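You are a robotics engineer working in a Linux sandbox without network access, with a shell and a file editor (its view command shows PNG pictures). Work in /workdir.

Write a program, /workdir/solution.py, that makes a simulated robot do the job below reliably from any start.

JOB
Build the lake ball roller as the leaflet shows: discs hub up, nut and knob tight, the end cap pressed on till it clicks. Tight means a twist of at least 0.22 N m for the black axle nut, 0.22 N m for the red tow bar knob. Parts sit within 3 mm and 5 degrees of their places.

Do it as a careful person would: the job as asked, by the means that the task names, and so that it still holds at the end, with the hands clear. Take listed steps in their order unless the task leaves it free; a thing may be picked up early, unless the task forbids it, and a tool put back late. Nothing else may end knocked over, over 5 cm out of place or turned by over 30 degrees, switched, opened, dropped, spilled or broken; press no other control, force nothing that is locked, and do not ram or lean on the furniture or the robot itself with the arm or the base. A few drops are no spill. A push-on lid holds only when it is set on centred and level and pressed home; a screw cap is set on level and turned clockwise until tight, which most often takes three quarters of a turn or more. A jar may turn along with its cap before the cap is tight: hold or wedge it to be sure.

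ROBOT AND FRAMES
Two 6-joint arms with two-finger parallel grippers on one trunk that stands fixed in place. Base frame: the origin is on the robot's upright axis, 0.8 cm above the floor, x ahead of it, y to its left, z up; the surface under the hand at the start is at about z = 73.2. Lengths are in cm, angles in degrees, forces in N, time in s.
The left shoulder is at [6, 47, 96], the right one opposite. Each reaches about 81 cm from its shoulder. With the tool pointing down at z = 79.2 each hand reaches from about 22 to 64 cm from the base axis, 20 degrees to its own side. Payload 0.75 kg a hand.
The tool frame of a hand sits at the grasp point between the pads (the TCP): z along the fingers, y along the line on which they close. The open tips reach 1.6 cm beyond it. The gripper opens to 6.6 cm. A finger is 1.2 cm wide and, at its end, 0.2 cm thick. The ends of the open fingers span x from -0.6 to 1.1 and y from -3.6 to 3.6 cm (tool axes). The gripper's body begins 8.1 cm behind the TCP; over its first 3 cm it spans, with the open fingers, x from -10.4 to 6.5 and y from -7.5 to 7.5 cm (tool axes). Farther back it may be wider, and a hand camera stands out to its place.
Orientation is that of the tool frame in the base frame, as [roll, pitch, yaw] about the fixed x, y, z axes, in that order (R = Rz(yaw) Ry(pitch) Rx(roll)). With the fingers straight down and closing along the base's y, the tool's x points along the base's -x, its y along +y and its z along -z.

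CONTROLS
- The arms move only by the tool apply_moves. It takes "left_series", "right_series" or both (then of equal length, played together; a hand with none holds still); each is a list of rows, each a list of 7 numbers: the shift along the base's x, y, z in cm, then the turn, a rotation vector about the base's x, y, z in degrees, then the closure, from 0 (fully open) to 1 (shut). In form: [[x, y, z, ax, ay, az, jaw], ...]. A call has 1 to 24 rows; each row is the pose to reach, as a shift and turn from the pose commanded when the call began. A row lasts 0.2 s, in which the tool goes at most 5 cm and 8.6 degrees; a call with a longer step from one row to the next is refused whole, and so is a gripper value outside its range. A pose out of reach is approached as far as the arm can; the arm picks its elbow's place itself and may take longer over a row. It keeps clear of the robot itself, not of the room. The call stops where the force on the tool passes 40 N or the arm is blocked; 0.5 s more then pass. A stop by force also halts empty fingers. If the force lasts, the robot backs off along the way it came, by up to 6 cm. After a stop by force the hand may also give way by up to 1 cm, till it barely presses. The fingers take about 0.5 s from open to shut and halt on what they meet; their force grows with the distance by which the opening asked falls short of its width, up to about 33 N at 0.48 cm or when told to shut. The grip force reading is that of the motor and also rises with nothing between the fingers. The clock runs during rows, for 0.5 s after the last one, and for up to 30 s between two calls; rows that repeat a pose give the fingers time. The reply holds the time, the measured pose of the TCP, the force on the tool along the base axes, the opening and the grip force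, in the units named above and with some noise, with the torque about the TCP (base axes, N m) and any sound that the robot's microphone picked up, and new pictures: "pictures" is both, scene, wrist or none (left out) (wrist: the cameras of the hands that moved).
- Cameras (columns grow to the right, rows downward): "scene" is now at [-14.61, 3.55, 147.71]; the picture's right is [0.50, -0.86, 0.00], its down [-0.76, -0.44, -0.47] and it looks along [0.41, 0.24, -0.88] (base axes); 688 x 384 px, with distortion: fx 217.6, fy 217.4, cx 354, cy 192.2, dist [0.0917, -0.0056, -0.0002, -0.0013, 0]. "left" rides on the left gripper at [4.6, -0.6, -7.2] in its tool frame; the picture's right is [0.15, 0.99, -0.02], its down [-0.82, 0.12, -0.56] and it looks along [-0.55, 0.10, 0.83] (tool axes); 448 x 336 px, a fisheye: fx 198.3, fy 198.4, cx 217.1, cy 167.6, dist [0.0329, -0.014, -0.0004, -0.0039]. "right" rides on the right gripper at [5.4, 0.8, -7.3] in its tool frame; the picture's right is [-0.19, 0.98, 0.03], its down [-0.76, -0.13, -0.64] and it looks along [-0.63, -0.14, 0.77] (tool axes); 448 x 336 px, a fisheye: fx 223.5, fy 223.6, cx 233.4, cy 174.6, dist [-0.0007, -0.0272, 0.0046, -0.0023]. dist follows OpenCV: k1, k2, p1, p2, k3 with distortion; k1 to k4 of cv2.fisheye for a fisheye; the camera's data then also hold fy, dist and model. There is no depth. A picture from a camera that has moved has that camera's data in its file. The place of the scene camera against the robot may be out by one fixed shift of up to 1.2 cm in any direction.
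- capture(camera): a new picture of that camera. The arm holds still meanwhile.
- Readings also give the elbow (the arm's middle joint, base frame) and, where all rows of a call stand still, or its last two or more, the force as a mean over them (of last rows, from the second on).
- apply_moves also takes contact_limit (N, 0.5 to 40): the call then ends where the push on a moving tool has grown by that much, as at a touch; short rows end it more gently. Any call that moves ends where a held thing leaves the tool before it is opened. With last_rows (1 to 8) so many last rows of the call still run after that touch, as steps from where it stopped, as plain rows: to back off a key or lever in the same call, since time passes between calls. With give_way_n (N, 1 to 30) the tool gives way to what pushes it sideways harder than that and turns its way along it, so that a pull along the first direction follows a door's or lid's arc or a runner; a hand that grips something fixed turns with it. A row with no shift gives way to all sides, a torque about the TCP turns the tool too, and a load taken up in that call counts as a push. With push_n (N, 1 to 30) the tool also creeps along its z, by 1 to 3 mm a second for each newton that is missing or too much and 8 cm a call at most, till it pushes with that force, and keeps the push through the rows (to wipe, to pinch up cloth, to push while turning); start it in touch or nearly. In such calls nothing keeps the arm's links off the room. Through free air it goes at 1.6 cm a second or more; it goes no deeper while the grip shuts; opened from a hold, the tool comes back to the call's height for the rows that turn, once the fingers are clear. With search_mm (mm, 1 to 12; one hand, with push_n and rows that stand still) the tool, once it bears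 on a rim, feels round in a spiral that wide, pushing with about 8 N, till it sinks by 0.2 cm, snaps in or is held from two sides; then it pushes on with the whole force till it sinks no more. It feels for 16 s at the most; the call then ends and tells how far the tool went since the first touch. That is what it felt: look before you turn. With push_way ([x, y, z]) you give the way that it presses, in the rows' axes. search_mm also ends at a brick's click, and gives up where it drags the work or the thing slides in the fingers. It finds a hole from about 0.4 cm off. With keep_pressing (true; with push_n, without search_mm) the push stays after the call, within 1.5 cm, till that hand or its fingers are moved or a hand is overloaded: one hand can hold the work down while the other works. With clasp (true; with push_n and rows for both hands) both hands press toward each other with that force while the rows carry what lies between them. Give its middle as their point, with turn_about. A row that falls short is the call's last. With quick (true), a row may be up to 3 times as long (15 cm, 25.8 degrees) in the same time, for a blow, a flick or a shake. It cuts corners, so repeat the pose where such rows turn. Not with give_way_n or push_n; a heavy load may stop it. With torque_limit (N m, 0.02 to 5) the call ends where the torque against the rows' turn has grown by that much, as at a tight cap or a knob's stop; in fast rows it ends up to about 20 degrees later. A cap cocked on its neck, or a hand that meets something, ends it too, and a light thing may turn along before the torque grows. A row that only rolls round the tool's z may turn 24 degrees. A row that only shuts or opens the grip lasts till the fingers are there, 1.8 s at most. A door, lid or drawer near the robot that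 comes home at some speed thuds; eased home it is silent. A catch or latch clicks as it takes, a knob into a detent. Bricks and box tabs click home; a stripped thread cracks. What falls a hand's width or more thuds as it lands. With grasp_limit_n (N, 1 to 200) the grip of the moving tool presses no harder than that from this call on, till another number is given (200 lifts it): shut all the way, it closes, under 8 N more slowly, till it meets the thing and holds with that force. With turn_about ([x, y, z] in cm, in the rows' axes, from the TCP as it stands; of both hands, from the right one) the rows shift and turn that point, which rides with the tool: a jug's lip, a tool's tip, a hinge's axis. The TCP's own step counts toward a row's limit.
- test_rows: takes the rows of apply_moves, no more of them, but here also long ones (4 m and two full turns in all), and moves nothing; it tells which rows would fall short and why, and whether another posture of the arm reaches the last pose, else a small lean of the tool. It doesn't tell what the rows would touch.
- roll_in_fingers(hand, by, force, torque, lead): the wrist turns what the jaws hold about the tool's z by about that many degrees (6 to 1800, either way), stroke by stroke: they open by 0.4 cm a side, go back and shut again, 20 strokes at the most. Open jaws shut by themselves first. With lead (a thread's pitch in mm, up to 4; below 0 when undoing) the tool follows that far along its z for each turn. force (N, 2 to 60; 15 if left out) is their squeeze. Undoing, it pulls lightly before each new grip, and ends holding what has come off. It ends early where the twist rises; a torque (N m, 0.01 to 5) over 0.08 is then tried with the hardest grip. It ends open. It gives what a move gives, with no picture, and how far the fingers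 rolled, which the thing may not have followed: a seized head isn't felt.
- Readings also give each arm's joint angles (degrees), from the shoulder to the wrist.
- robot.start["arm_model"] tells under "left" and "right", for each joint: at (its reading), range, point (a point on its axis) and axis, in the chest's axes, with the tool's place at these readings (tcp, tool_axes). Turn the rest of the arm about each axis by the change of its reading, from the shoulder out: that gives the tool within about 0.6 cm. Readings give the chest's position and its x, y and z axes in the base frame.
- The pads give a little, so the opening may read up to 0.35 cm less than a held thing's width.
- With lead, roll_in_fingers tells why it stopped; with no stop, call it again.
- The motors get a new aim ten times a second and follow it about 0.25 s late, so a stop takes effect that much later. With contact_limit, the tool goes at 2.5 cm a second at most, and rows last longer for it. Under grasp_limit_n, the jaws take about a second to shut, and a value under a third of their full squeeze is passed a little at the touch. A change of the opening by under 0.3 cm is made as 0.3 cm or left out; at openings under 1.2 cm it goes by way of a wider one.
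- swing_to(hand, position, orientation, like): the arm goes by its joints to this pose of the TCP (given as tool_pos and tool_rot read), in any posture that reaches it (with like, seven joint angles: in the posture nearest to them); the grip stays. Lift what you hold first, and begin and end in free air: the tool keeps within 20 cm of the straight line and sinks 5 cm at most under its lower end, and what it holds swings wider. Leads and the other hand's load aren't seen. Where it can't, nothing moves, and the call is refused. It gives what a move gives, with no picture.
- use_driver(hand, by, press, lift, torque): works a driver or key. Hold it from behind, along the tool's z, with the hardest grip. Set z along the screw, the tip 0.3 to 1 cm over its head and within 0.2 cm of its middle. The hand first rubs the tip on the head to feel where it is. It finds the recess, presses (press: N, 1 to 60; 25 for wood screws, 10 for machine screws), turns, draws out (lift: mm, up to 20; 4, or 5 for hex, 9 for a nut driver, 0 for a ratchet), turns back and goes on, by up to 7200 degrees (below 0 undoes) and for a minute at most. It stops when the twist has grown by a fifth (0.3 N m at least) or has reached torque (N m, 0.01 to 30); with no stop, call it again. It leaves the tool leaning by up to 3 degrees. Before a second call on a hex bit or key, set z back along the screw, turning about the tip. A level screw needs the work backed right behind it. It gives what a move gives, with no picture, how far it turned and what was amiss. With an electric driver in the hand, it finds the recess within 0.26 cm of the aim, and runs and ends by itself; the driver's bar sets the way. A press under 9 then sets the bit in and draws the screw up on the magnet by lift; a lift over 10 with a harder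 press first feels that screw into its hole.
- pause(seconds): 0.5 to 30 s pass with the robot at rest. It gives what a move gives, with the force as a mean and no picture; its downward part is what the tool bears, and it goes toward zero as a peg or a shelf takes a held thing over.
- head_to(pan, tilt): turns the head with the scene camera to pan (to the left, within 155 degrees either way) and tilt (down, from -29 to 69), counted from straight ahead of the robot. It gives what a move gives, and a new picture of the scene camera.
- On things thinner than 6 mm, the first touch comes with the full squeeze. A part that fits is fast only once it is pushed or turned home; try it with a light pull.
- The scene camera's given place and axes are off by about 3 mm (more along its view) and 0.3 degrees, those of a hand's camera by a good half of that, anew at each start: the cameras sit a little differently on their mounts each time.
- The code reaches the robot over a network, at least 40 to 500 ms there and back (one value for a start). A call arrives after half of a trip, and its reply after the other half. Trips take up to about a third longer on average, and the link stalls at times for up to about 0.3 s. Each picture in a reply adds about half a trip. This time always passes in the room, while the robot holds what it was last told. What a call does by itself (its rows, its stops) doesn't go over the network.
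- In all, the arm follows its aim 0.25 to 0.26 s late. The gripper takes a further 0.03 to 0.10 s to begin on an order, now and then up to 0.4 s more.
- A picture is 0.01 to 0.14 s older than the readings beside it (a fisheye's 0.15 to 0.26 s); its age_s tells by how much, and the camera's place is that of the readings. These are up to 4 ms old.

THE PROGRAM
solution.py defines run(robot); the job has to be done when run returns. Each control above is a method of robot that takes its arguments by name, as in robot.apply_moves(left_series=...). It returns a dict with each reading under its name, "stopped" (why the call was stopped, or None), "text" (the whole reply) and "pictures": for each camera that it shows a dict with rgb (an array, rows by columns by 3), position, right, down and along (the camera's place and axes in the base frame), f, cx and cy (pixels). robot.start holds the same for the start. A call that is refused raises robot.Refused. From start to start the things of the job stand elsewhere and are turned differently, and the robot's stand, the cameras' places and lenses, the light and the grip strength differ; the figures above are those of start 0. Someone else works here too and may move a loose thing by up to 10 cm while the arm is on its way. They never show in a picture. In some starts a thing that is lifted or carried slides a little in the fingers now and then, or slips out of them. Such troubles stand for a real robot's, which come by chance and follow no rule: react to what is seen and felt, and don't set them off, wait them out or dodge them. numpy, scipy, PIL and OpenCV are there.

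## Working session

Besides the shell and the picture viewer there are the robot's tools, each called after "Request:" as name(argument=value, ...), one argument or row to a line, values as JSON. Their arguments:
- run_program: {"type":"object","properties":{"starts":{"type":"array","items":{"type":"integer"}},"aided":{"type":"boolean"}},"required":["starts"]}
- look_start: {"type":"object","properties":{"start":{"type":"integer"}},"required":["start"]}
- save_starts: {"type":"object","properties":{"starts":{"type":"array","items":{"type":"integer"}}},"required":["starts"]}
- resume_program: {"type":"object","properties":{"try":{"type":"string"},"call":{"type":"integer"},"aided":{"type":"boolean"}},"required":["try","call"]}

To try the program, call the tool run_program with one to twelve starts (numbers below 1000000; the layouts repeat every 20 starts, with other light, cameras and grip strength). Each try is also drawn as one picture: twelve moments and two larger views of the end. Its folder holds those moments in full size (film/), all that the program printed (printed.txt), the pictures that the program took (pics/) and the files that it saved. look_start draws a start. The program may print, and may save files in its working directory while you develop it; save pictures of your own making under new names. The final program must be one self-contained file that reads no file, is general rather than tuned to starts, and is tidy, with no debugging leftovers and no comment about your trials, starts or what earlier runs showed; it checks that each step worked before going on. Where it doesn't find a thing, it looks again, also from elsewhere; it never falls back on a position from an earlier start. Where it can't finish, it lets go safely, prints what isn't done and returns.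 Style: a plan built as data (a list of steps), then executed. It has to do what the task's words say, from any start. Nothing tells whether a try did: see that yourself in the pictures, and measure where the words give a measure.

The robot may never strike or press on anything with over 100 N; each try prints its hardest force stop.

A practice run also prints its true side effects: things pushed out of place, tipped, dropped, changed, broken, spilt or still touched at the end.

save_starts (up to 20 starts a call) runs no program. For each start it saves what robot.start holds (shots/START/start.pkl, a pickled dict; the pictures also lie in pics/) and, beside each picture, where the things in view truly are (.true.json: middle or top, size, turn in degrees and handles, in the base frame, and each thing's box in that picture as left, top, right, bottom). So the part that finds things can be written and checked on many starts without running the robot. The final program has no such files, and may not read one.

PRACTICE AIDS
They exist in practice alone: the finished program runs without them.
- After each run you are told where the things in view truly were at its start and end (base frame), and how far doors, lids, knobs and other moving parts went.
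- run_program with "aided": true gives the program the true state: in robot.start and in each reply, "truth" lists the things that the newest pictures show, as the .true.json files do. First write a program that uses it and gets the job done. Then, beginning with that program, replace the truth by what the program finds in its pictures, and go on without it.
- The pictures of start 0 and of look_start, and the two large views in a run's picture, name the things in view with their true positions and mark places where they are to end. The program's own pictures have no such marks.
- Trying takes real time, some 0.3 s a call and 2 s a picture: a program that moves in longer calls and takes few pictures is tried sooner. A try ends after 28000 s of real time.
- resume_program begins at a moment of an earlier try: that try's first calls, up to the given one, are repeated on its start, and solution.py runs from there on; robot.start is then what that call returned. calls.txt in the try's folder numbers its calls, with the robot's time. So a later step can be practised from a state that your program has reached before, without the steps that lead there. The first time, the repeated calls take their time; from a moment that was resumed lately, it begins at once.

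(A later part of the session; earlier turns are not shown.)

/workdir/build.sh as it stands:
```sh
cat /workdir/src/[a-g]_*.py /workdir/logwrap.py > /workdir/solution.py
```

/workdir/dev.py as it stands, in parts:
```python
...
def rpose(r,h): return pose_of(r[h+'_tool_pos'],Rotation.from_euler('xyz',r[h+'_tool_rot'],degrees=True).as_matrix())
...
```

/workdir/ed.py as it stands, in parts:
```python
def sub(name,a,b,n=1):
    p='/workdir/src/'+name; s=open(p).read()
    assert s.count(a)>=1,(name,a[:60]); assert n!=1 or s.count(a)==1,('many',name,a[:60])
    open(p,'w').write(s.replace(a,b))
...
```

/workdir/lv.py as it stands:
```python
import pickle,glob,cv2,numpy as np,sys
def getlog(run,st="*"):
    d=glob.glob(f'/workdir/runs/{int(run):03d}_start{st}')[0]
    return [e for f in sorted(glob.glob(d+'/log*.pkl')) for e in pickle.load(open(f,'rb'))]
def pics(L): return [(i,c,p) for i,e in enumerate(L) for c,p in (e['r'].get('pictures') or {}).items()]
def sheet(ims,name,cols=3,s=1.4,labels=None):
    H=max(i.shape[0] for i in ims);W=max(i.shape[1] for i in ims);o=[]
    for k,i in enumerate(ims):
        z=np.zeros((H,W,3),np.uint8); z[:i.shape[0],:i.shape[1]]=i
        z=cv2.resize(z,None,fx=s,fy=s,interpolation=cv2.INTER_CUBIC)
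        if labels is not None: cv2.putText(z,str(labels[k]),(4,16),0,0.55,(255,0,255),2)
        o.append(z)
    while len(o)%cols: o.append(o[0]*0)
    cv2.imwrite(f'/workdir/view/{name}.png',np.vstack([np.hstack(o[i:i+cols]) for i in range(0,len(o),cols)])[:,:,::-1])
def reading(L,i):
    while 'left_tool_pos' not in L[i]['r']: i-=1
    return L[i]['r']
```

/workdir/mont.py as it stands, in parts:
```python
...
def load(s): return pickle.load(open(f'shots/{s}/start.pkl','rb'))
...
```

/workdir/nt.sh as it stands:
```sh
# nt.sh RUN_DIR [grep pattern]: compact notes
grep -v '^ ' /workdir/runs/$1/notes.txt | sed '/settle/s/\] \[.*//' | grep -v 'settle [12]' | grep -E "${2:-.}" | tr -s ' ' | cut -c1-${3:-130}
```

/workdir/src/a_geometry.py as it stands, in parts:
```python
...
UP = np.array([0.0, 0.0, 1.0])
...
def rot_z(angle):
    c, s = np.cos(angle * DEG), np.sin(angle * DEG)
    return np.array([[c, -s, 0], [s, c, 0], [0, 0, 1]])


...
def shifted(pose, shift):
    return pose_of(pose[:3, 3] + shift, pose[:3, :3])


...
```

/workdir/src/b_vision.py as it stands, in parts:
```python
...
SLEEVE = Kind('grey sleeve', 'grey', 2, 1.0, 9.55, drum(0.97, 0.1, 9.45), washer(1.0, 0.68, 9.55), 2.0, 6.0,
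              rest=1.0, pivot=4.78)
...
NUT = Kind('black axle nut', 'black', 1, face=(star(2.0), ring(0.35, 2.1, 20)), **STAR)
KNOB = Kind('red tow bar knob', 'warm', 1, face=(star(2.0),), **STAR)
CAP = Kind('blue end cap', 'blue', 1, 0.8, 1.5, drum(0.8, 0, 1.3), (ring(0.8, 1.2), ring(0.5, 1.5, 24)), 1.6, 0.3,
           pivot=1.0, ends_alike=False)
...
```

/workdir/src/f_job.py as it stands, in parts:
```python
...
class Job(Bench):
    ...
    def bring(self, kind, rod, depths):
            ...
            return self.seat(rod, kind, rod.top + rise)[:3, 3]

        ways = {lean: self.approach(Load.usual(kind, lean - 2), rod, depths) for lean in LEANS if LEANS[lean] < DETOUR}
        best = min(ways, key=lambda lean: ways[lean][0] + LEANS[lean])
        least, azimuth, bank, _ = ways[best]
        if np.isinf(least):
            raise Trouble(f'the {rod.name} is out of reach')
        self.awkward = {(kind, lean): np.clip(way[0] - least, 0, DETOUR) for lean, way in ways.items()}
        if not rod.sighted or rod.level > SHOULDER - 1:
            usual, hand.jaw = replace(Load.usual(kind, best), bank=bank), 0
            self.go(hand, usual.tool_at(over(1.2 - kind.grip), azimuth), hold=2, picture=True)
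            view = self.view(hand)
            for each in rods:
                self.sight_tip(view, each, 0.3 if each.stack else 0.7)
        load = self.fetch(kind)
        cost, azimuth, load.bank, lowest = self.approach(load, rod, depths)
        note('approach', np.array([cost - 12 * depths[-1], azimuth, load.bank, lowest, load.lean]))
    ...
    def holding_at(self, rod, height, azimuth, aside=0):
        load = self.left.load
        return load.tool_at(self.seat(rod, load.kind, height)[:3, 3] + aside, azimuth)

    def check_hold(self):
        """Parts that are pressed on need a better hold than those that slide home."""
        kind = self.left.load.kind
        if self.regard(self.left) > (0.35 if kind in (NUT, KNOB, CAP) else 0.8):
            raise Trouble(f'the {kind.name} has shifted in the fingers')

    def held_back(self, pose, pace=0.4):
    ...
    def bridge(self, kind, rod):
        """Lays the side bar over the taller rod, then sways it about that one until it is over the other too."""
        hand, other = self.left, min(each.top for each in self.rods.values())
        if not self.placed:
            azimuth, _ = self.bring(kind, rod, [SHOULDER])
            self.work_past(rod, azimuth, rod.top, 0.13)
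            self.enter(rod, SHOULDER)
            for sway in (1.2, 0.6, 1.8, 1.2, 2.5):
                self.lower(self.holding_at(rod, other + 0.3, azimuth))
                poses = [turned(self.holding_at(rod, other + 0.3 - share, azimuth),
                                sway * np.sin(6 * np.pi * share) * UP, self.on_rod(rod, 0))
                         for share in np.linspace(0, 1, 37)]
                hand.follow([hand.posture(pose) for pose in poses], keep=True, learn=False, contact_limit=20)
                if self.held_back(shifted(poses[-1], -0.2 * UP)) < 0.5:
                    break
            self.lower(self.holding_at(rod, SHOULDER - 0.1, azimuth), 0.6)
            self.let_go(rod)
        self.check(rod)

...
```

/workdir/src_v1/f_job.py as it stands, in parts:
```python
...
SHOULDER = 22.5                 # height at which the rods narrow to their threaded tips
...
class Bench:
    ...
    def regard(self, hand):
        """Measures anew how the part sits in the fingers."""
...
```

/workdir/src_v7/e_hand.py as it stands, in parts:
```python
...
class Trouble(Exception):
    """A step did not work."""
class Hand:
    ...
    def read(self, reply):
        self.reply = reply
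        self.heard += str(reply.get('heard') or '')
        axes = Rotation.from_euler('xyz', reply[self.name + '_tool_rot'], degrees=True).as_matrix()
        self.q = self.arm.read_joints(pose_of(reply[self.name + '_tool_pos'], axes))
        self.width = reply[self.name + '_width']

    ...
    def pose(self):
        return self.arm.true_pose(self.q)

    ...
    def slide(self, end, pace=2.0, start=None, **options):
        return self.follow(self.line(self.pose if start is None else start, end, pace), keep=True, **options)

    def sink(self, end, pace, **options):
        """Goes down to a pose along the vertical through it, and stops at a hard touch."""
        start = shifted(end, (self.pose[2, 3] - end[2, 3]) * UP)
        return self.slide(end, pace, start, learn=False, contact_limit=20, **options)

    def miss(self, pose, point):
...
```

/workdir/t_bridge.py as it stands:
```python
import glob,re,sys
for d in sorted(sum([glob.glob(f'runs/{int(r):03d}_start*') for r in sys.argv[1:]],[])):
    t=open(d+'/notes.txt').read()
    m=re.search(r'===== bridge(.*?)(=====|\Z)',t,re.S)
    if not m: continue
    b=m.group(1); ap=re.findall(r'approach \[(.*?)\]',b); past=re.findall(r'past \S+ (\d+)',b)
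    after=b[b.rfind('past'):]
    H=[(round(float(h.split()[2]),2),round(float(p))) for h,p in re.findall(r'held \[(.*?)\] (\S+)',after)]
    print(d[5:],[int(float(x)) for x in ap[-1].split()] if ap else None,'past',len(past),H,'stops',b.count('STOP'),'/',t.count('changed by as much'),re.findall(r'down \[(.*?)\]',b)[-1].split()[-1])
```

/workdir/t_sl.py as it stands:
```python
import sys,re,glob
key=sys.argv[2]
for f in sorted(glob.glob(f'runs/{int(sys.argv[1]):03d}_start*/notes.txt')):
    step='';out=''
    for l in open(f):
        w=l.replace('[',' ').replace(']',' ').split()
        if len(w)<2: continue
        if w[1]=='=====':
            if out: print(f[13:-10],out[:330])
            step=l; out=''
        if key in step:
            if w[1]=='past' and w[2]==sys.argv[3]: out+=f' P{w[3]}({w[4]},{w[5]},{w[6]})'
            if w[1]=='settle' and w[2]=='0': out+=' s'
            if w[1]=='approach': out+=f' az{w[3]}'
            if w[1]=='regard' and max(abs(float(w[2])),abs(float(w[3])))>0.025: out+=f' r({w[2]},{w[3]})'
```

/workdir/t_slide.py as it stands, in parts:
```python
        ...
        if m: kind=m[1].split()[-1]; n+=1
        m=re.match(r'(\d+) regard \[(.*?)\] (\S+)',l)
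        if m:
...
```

View /workdir/view/a.png

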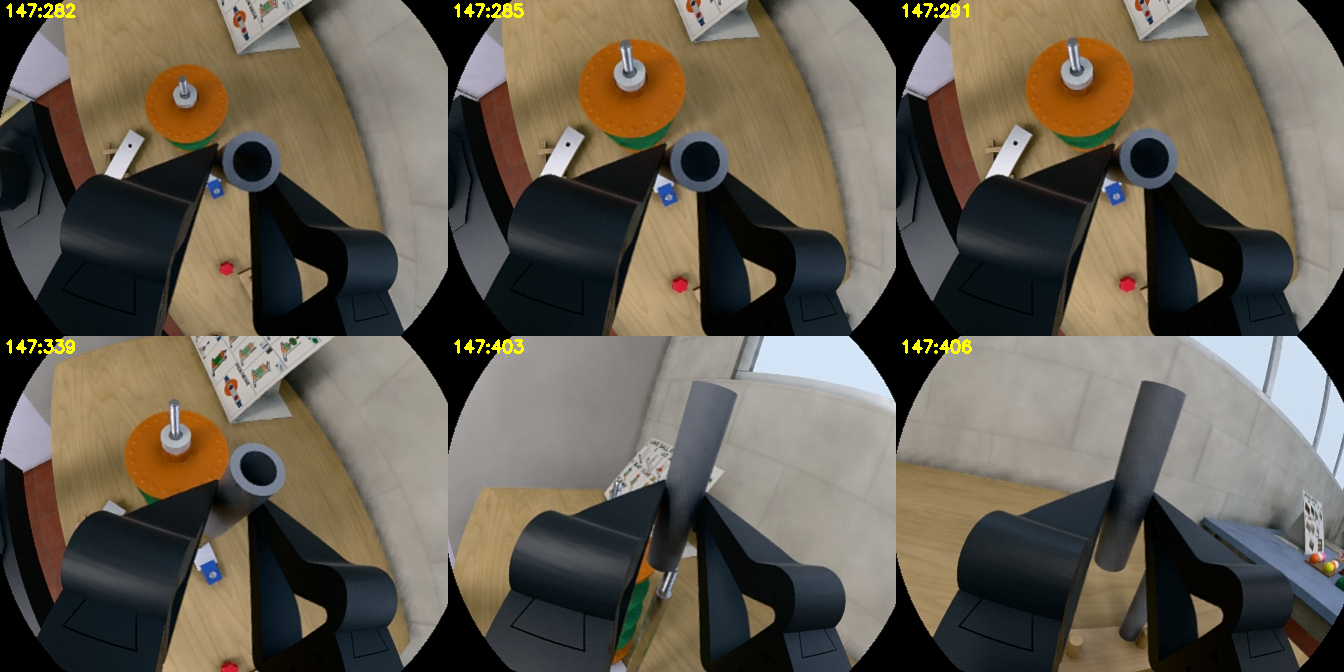

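```bash
cd /workdir
cat > t_past.py <<'E'
import sys,re,glob,collections,os
import numpy as np
S=collections.defaultdict(list)
for d in sorted(sum([glob.glob(f'runs/{int(r):03d}_start*') for r in sys.argv[1:]],[])):
    if not os.path.exists(d+'/notes.txt'): continue
    t=open(d+'/notes.txt').read(); n=0
    for name,b in re.findall(r'===== (.*?)\n(.*?)(?=\d+ =====|\Z)',t,re.S):
        if 'sleeve' in name: n+=1; name+=str(n)
        for ledge in sorted(set(re.findall(r'past (\S+)',b))):
            S[name,ledge].append(len(re.findall(r'past '+ledge,b)))
for k,v in S.items(): print(k,len(v),dict(sorted(collections.Counter(v).items())))
E
python3 t_past.py 30 33 34 39; for r in 33 34 39; do python3 t_sl.py $r sleeve 22.50 2>&1 | tail -3; done
```

```text
('thread white bush (axle)', '22.50') 89 {1: 84, 2: 5}
('thread white bush (axle)', '26.60') 89 {1: 89}
('thread orange disc (axle)', '22.50') 89 {1: 85, 2: 4}
('thread orange disc (axle)', '26.60') 89 {1: 89}
('thread black spacer (axle)', '22.50') 179 {1: 163, 2: 16}
('thread black spacer (axle)', '26.60') 179 {1: 179}
('thread green disc (axle)', '22.50') 135 {1: 127, 2: 8}
('thread green disc (axle)', '26.60') 135 {1: 134, 2: 1}
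('thread grey sleeve (tow bar)1', '22.50') 44 {1: 31, 2: 8, 3: 1, 4: 2, 5: 1, 24: 1}
('thread grey sleeve (tow bar)1', '24.80') 44 {1: 43, 2: 1}
('thread yellow bobbin (tow bar)', '22.50') 43 {1: 38, 2: 5}
('thread yellow bobbin (tow bar)', '24.80') 43 {1: 42, 2: 1}
('thread grey sleeve (tow bar)2', '22.50') 43 {1: 21, 2: 11, 3: 4, 4: 1, 5: 1, 8: 1, 9: 1, 12: 1, 13: 1, 16: 1}
('thread grey sleeve (tow bar)2', '24.80') 43 {1: 41, 2: 1, 3: 1}
('bridge side bar (axle)', '26.60') 42 {1: 35, 2: 6, 3: 1}
('screw on red tow bar knob (tow bar)', '24.80') 41 {1: 25, 2: 6, 3: 2, 4: 1, 5: 4, 6: 3}
('screw on black axle nut (axle)', '26.60') 41 {1: 28, 2: 12, 3: 1}
('press on blue end cap (axle)', '26.60') 41 {1: 33, 2: 8}
    if w[1]=='past' and w[2]==sys.argv[3]: out+=f' P{w[3]}({w[4]},{w[5]},{w[6]})'
                                                                   ~^^^
IndexError: list index out of range
    if w[1]=='past' and w[2]==sys.argv[3]: out+=f' P{w[3]}({w[4]},{w[5]},{w[6]})'
                                                                   ~^^^
IndexError: list index out of range
    if w[1]=='past' and w[2]==sys.argv[3]: out+=f' P{w[3]}({w[4]},{w[5]},{w[6]})'
                                                                   ~^^^
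IndexError: list index out of range
```

```bash
cd /workdir && cat > t_sl.py <<'E'
import sys,re,glob,os
from dev import *
for d in sorted(sum([glob.glob(f'runs/{int(r):03d}_start*') for r in sys.argv[1:]],[])):
    if not os.path.exists(d+'/notes.txt'): continue
    t=open(d+'/notes.txt').read()
    for name,b in re.findall(r'===== (.*?)\n(.*?)(?=\d+ =====|\Z)',t,re.S):
        if 'sleeve' not in name or b.count('past 22.5')<3: continue
        az=float(re.findall(r'approach \[(.*?)\]',b)[0].split()[1]); out=f'{d[5:]} az{az:.0f} pick{re.findall(r"pick left.*?\] \[(.*?)\]",b)[-1].split()[1]}:'
        for l in b.splitlines():
            w=l.replace('[',' ').replace(']',' ').split()
            if len(w)<3: continue
            if w[1]=='regard': out+=' r%.2f'%np.hypot(float(w[2]),float(w[3]))
            if w[1]=='held': h=rot_z(-az)@np.array(w[2:5],float)
            if w[1]=='past' and w[2]=='22.50': out+=' P%s(%.1f,%.1f)'%(w[3],*h[:2])
        print(out[:420])
E
python3 t_sl.py 30 33 34 39
```

```text
030_start101 az350 pick288.: r0.03 r0.01 P0(0.2,0.1) r0.04 P1(0.4,-0.1) r0.02 P2(0.4,-0.1) r0.05 P3(0.4,-0.1) r0.08 P4(-0.1,-0.0)
030_start104 az350 pick324.: r0.02 r0.02 P0(0.3,-0.1) r0.06 P1(0.4,-0.2) r0.07 P2(0.5,0.0) r0.04 P3(0.0,-0.1)
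030_start106 az50 pick318.: r0.01 r0.01 P0(0.0,-0.1) r0.07 P1(0.2,-0.2) r0.06 P2(0.2,-0.1) r0.01 P3(0.2,-0.1) r0.02 P4(0.1,-0.1) r0.03 P5(0.1,-0.1) r0.12 P6(0.1,-0.1) r0.12 P7(0.1,-0.2) r0.14 P8(0.1,-0.1) r0.11 P9(0.0,-0.1) r0.04 P10(0.1,-0.1) r0.01 P11(0.1,-0.1) r0.07 P12(0.0,-0.1) r0.09 P13(-0.0,-0.1) r0.14 P14(0.1,-0.1) r0.08 P15(0.1,0.0)
030_start107 az50 pick324.: r0.06 r0.03 P0(0.3,-0.2) r0.07 P1(0.3,-0.1) r0.05 P2(0.0,0.0)
033_start112 az20 pick324.: r0.02 r0.01 P0(0.4,-0.1) r0.03 P1(0.6,-0.1) r0.15 P2(0.3,-0.2) r0.09 P3(0.4,-0.1) r0.13 P4(0.1,-0.1)
033_start113 az50 pick318.: r0.02 r0.04 P0(0.3,-0.3) r0.04 P1(0.3,-0.2) r0.04 P2(0.0,0.0)
033_start124 az350 pick348.: r0.08 r0.03 P0(0.1,-0.0) r0.05 P1(0.4,0.0) r0.12 P2(0.4,0.2) r0.08 P3(0.0,-0.1)
033_start124 az350 pick288.: r0.03 r0.01 P0(0.1,-0.0) r0.05 P1(0.2,0.1) r0.05 P2(0.4,0.0) r0.07 P3(0.0,0.1) r0.02 P4(0.1,-0.2) r0.07 P5(0.1,0.0) r0.05 P6(0.5,0.1) r0.04 P7(-0.1,-0.0)
033_start125 az340 pick258.09: r0.02 r0.05 r0.02 P0(0.1,-0.0) r0.04 P1(0.5,0.1) r0.10 P2(0.3,0.0) r0.11 P3(0.4,0.1) r0.18 P4(0.4,-0.0) r0.07 P5(0.3,0.0) r0.12 P6(0.3,-0.1) r0.04 P7(0.3,0.0) r0.08 P8(0.0,-0.0)
034_start128 az350 pick249.18: r0.03 r0.06 r0.05 P0(0.5,-0.2) r0.14 P1(0.4,-0.0) r0.07 P2(-0.0,-0.0)
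034_start134 az50 pick318.: r0.02 r0.05 P0(0.2,-0.1) r0.06 P1(-0.0,-0.1) r0.00 P2(0.2,-0.1) r0.06 P3(0.1,0.1)
034_start134 az50 pick318.: r0.03 r0.02 P0(-0.1,-0.1) r0.08 P1(0.3,-0.1) r0.01 P2(0.0,-0.0)
039_start136 az50 pick248.3: r0.02 r0.03 r0.04 P0(0.2,-0.1) r0.01 P1(0.2,-0.1) r0.09 P2(0.1,-0.0)
039_start138 az40 pick251.91: r0.01 r0.03 r0.03 P0(0.2,-0.0) r0.09 P1(0.5,-0.1) r0.15 P2(0.2,0.0) r0.02 P3(0.1,-0.1) r0.06 P4(0.3,-0.0) r0.09 P5(0.6,-0.1) r0.15 P6(0.4,-0.1) r0.13 P7(0.2,-0.1) r0.03 P8(0.3,-0.1) r0.10 P9(0.3,0.0) r0.16 P10(0.2,-0.0) r0.06 P11(-0.0,-0.1)
039_start144 az350 pick324.: r0.06 r0.09 P0(0.4,-0.0) r0.10 P1(0.3,-0.0) r0.09 P2(0.3,-0.2) r0.03 P3(0.4,-0.0) r0.15 P4(0.2,-0.1) r0.03 P5(0.4,0.2) r0.04 P6(0.2,0.1) r0.18 P7(0.3,0.1) r0.04 P8(0.3,-0.1) r0.03 P9(0.2,0.1) r0.11 P10(0.2,-0.1) r0.04 P11(0.3,-0.0) r0.10 P12(0.0,-0.1)
039_start147 az50 pick288.: r0.04 r0.06 P0(0.5,-0.2) r0.16 P1(0.4,-0.1) r0.07 P2(0.3,-0.1) r0.12 P3(0.2,-0.1) r0.00 P4(0.4,-0.1) r0.11 P5(0.5,-0.1) r0.09 P6(0.5,-0.1) r0.17 P7(0.2,-0.1) r0.03 P8(0.3,-0.2) r0.19 P9(0.2,-0.0) r0.24 P10(0.2,-0.1) r0.21 P11(0.1,-0.1) r0.09 P12(0.2,-0.1) r0.01 P13(0.2,-0.1) r0.04 P14(0.3,-0.1) r0.15 P15(0.1,-0.0) r0.35 P16(0.1,0.0) r0.42 P17(-0.0,-0.0) r0.44 P18(-0.1,0.0) r0.45 P19(0.1,-0
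```

```bash
cd /workdir && cat > tmp_a.py <<'E'
from dev import *
for run,s in ((39,147),(39,144),(39,138),(33,125),(33,124)):
    L=getlog(run,s); t=open(f'runs/{run:03d}_start{s}/notes.txt').read()
    for name,b in re.findall(r'===== (.*?)\n(.*?)(?=\d+ =====|\Z)',t,re.S):
        if 'sleeve' not in name or b.count('past 22.5')<6: continue
        az=float(re.findall(r'approach \[(.*?)\]',b)[0].split()[1])
        calls=[int(c) for c in re.findall(r'(\d+) regard',b[b.index('approach'):])]
        print(run,s,az)
        out=''
        for c in calls[:22]:
            r=L[c]['r']; T=r.get('truth'); T=T['things'] if isinstance(T,dict) else T
            sl=[x for x in T if 'sleeve' in x['name'] and x['centre'][2]>95]
            p=rpose(r,'left'); lean=np.degrees(np.arccos(-p[2,2]))
            if sl: out+=f" {sl[0]['centre'][:2]}t{sl[0]['tilt']}l{lean:.0f}"
        print(out)
        for e in L[calls[-1]+3:]:
            T=e['r'].get('truth')
            if not T: continue
            T=T['things'] if isinstance(T,dict) else T
            last=[x['centre'] for x in T if ('sleeve' in x['name'] or 'bobbin' in x['name'] or 'knob' in x['name'])]
        print('   end',last)
E
python3 tmp_a.py
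```

```text
39 147 50.0
 [47.3, 29.5]t1l37 [47.3, 29.8]t1l38 [47.4, 29.7]t3l37 [47.3, 29.5]t2l40 [47.2, 29.6]t2l42 [47.4, 29.6]t1l44 [47.3, 29.7]t1l44 [47.3, 29.4]t2l46 [47.3, 29.7]t2l47 [47.5, 29.6]t1l50 [47.2, 29.6]t2l50 [47.4, 29.8]t2l54 [47.5, 29.6]t2l58 [47.3, 29.9]t0l61 [47.2, 29.6]t1l63 [47.1, 29.4]t1l63 [47.5, 29.6]t1l63 [47.7, 29.7]t2l65 [47.4, 29.8]t2l72 [47.4, 30.0]t2l79 [47.3, 29.9]t1l87 [47.2, 29.9]t0l95
   end [[47.4, 29.5, 92.1], [47.4, 29.6, 86.1], [47.4, 29.6, 80.1], [47.3, 29.6, 98.9]]
39 144 350.0
 [59.3, 15.2]t1l43 [59.7, 15.1]t2l44 [59.6, 15.1]t1l43 [59.6, 15.1]t0l45 [59.6, 15.0]t1l46 [59.6, 15.1]t2l46 [59.4, 15.1]t0l49 [59.5, 15.1]t1l49 [59.5, 15.2]t3l49 [59.6, 15.0]t1l46 [59.6, 15.2]t1l46 [59.7, 15.1]t1l46 [59.7, 15.2]t1l47 [59.5, 15.1]t1l47
   end [[59.7, 14.8, 79.9], [59.7, 14.8, 85.9], [59.7, 14.9, 91.9], [41.6, -18.1, 75.3]]
39 138 40.0
 [51.6, 24.7]t1l34 [51.7, 24.7]t1l34 [51.8, 24.6]t2l34 [51.8, 24.6]t3l35 [51.7, 24.7]t1l38 [51.9, 24.7]t1l38 [51.8, 24.6]t1l39 [51.6, 24.5]t2l41 [51.6, 24.7]t1l43 [52.0, 24.5]t1l46 [51.8, 24.6]t2l45 [51.9, 24.6]t3l47 [51.7, 24.8]t1l50
   end [[51.7, 24.6, 91.2], [51.7, 24.6, 85.2], [51.7, 24.6, 79.2]]
33 125 340.0
 [50.0, 3.6]t1l38 [50.2, 3.6]t1l38 [50.0, 3.5]t1l38 [50.1, 3.6]t2l38 [50.1, 3.6]t1l40 [50.2, 3.6]t3l42 [50.0, 3.6]t1l46 [50.0, 3.5]t1l48 [50.1, 3.7]t0l50 [50.0, 3.5]t2l50
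   end [[50.1, 3.6, 79.0], [50.1, 3.6, 85.0], [50.1, 3.5, 91.0], [50.0, 3.5, 97.7]]
33 124 350.0
 [59.7, 15.0]t1l44 [59.7, 15.0]t1l43 [59.7, 15.0]t1l43 [59.7, 15.0]t1l43 [59.6, 14.9]t2l43 [59.7, 14.9]t1l44 [59.6, 14.9]t1l44 [59.7, 14.8]t1l44 [59.6, 14.8]t1l44
   end [[59.7, 14.9, 79.9], [59.6, 14.9, 85.9], [59.7, 14.9, 91.9]]
```

```bash
cd /workdir && cp -r src src_v8 && python3 - <<'E'
from ed import *
sub('f_job.py',"if not rod.sighted or rod.level > SHOULDER - 1:","if not rod.sighted or rod.level > SHOULDER - 1 or kind is SLEEVE:")
sub('f_job.py','''        kind = self.left.load.kind
        if self.regard(self.left) > (0.35 if kind in (NUT, KNOB, CAP) else 0.8):
            raise Trouble(f'the {kind.name} has shifted in the fingers')
''','''        load = self.left.load
        if self.regard(self.left) > (0.35 if load.kind in (NUT, KNOB, CAP) else 0.8) or load.lean > 55:
            raise Trouble(f'the {load.kind.name} has shifted in the fingers')
''')
sub('f_job.py',"for pose in poses], keep=True, learn=False, contact_limit=20)","for pose in poses], keep=True, learn=False)")
sub('e_hand.py','''        """Goes down to a pose along the vertical through it, and stops at a hard touch."""
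        start = shifted(end, (self.pose[2, 3] - end[2, 3]) * UP)
        return self.slide(end, pace, start, learn=False, contact_limit=20, **options)
''','''        """Goes down to a pose along the vertical through it. A long way ends at a hard touch."""
        depth = self.pose[2, 3] - end[2, 3]
        if depth > 2.6:
            options['contact_limit'] = 20
        return self.slide(end, pace, shifted(end, depth * UP), learn=False, **options)
''')
E
for d in runs/039_start*; do echo -n "${d:5} "; grep ' press ' $d/notes.txt | grep -v ===== | awk '{n++; l=$0} END{print n, l}' | tr -s ' ' | cut -c1-120; done; grep -h TROUBLE runs/039_start14[0-2]/notes.txt;  sh nt.sh 039_start140 | grep -B6 -A6 TROUBLE | cut -c1-110
```

```text
039_start136 8 576 press -0.60 [0.11 0.05 0.05] [ 3.4 -1.9 23. 0.24 0.21 0.12] snap
039_start137 8 588 press -0.60 [ 0.13 -0.05 -0.07] [-2.4 -2.3 20.9 0.07 -0.11 -0.08] snap
039_start138 9 626 press -0.80 [ 0.06 -0.11 -0.1 ] [-1.4 -3.6 23.3 0.03 -0.1 -0.07] snap
039_start139  
039_start140 7 602 press -0.40 [ 0.1 0.06 -0.12] [ 2.7 -2.2 13.8 0.11 0.24 0.14] snap
039_start141 10 613 press -1.00 [ 0.06 -0.04 -0.27] [-1.1 -3.8 24.4 0.1 0.19 0.12] snap
039_start142 8 577 press -0.60 [ 0.06 -0.12 -0.08] [ 2. -4.1 17.1 0. 0.06 0.08] snap
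039_start143  
039_start144  
039_start145 9 813 press -0.80 [ 0.15 -0.13 -0.21] [ 5. -6.2 16.9 0.08 0.09 0.08] snap
039_start146 9 614 press -0.80 [ 0.02 -0.14 -0.11] [-8.1 -2.7 30.3 0.25 0.21 0.16] snap
039_start147 7 851 press -0.40 [ 0.1 -0.1 0.32] [ 0.4 -4.1 22.6 -0.03 0.06 0.04] snap
321 TROUBLE the grey sleeve has shifted in the fingers
315 inspect grey sleeve [46.85 -7.26 73.96] 1.00
316 down [ 0.21 0.04 -0.15]
317 grip 1.77
317 inspect grey sleeve [46.98 -7.17 74. ] 0.99
318 approach [49.01 0. 0. 14.3 34.83]
321 regard [ 0.02 -0.02 -2.14] 0.96 0.00
321 TROUBLE the grey sleeve has shifted in the fingers
323 regard [ 0.02 0.04 -0.04] 0.96 0.00
324 put [36. 33.5 72.99] [35.98 33.49 73.01] [ 28. 101.79 3.72]
327 tip [-0.02 -0.04 0. ] 0.7226603
327 pick left grey sleeve [35.98 33.49] [ 12.32 101.61 35. 3.76 0. 0. 0. ]
329 inspect grey sleeve [35.92 33.49 72.98] 1.00
330 down [ 0.06 -0.07 0.05]
```

```bash
cd /workdir && sh nt.sh 039_start145 '=====|pick|stroke' 100 | awk '{print}' | sed -n '1,12p;30,70p'; python3 - <<'E'
import pickle,numpy as np,cv2
W=pickle.load(open('/tmp/woods.pkl','rb')); s=W[:,0].astype(int)
for n,x in (('table',W[:,1]),('red',W[:,2]),('blue',W[:,3]),('light',W[:,4]),('sat',W[:,2]-W[:,3])):
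    o=np.argsort(x); print(n,[(int(s[i]),round(float(x[i]),2)) for i in [*o[:4],*o[-4:]]])
for l in (4,5,19): print(l,[(int(a),float(b)) for a,b in W[s%20==l][:,:2]])
R=[]
for a in s:
    im=pickle.load(open(f'shots/{a}/start.pkl','rb'))['pictures']['left']['rgb'].astype('f4'); g=im.mean(2)[60:280,80:370]
    gr=np.hypot(*np.gradient(cv2.GaussianBlur(g,(0,0),.5))); g2=np.hypot(*np.gradient(cv2.GaussianBlur(g,(0,0),2)))
    R.append((np.percentile(gr,99.7)/np.percentile(g2,99.7), np.median(abs(g-cv2.GaussianBlur(g,(0,0),1.5))),np.percentile(g,95)))
R=np.array(R)
for n,x in zip(('sharp','grain','bright'),R.T):
    o=np.argsort(x); print(n,[(int(s[i]),round(float(x[i]),2)) for i in [*o[:4],*o[-4:]]])
E
```

```text
0 ===== survey
24 ===== make room
24 pick left orange disc [57.94 19.87] [106.4 372. 20. 1.81 0. 0. 0. ]
36 pick left white bush [63.19 3.68] [270.53 126. -50. 1.72 0. 0. 0. ]
46 ===== thread white bush (axle)
48 pick left white bush [37.59 19.55] [22.58 90. 35. 2.14 0. 0. 0. ]
65 ===== thread orange disc (axle)
65 pick left orange disc [33.14 -1.26] [ 25.2 251.4 35. 2.26 0. 0. 0. ]
87 ===== thread black spacer (axle)
87 pick left black spacer [27.12 30.17] [ 16.51 162. 35. 2.92 0. 0. 0. ]
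108 ===== thread green disc (axle)
108 pick left green disc [37.67 28.32] [15.36 90. 35. 2.68 0. 0. 0. ]
286 pick left white bush [48.17 27.45] [ 24.51 281.3 35. 2.43 0. 0. 0. ]
310 ===== thread grey sleeve (tow bar)
314 pick right grey sleeve [ 50.85 -30.61] [153.08 312. 35. 3.17 0. 0. 0. ]
326 pick left grey sleeve [40.46 0.64] [ 92.05 348.51 48. 3.05 0. 0. 0. ]
352 ===== thread yellow bobbin (tow bar)
352 pick left yellow bobbin [42.39 -8.8 ] [ 64.6 282. 35. 1.24 0. 0. 0. ]
379 ===== thread grey sleeve (tow bar)
382 pick right grey sleeve [ 54.11 -34.27] [151.14 426. 35. 10.95 0. 0. 0. ]
394 pick left grey sleeve [31.44 -1.04] [ 89.12 256.01 48. 3.11 0. 0. 0. ]
419 ===== bridge side bar (axle)
422 pick left side bar [29.27 14.21] [16.88 92.32 35. 3.51 0. 0. 0. ]
441 ===== screw on black axle nut (axle)
445 pick right black axle nut [ 34.19 -37.79] [148.94 95.76 35. 5.79 0. 0. 0. ]
455 pick left black axle nut [33.11 -9.82] [ 40.77 265.2 35. 2.53 0. 0. -0. ]
476 stroke [113.44 -36. 200. 80. ]
564 ===== screw on red tow bar knob (tow bar)
565 pick left red tow bar knob [41.33 -3.87] [ 45.49 317.08 35. 2.91 0. 0. -0. ]
608 stroke [172.79 -43. 160. 100. ]
769 ===== press on blue end cap (axle)
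773 pick right blue end cap [ 39.39 -18.66] [152.74 102. 35. 4.59 0. 0. 0. ]
786 pick left blue end cap [31.47 -3.89] [ 31.35 248.62 35. 2.91 0. 0. -0. ]
816 ===== stand clear
819 ===== end
table [(1012, 73.1), (1032, 73.1), (1052, 73.1), (1072, 73.1), (1034, 75.0), (1014, 75.0), (1134, 75.0), (1154, 75.0)]
red [(1024, -0.01), (1001, -0.01), (1114, 0.01), (1051, 0.02), (1080, 0.32), (1067, 0.32), (1094, 0.33), (1077, 0.34)]
blue [(1001, -0.82), (1122, -0.6), (1129, -0.58), (1034, -0.55), (1111, -0.13), (1157, -0.13), (1133, -0.11), (1118, -0.04)]
light [(1090, 4.59), (1120, 4.65), (1124, 4.66), (1029, 4.66), (1148, 5.24), (1088, 5.24), (1038, 5.26), (1092, 5.27)]
sat [(1118, 0.21), (1111, 0.23), (1085, 0.26), (1095, 0.26), (1090, 0.72), (1097, 0.76), (1001, 0.81), (1064, 0.81)]
4 [(1004, 74.3), (1024, 74.3), (1044, 74.3), (1064, 74.3), (1084, 74.3), (1104, 74.3), (1124, 74.3), (1144, 74.3)]
5 [(1005, 73.4), (1025, 73.4), (1045, 73.4), (1065, 73.4), (1085, 73.4), (1105, 73.4), (1125, 73.4), (1145, 73.4)]
19 [(1019, 73.6), (1039, 73.6), (1059, 73.6), (1079, 73.6), (1099, 73.6), (1119, 73.6), (1139, 73.6), (1159, 73.6)]
sharp [(1117, 1.68), (1094, 1.71), (1012, 1.72), (1136, 1.73), (1123, 2.58), (1084, 2.61), (1001, 2.61), (1023, 2.8)]
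grain [(1136, 0.99), (1070, 1.0), (1106, 1.01), (1009, 1.02), (1068, 2.22), (1058, 2.27), (1152, 2.27), (1054, 2.35)]
bright [(1133, 138.0), (1006, 143.0), (1136, 146.0), (1066, 146.33), (1036, 252.67), (1016, 253.67), (1025, 254.0), (1116, 254.33)]
```

```bash
cd /workdir && sh build.sh && python3 -c "import solution"
```

```text
(no output)
```

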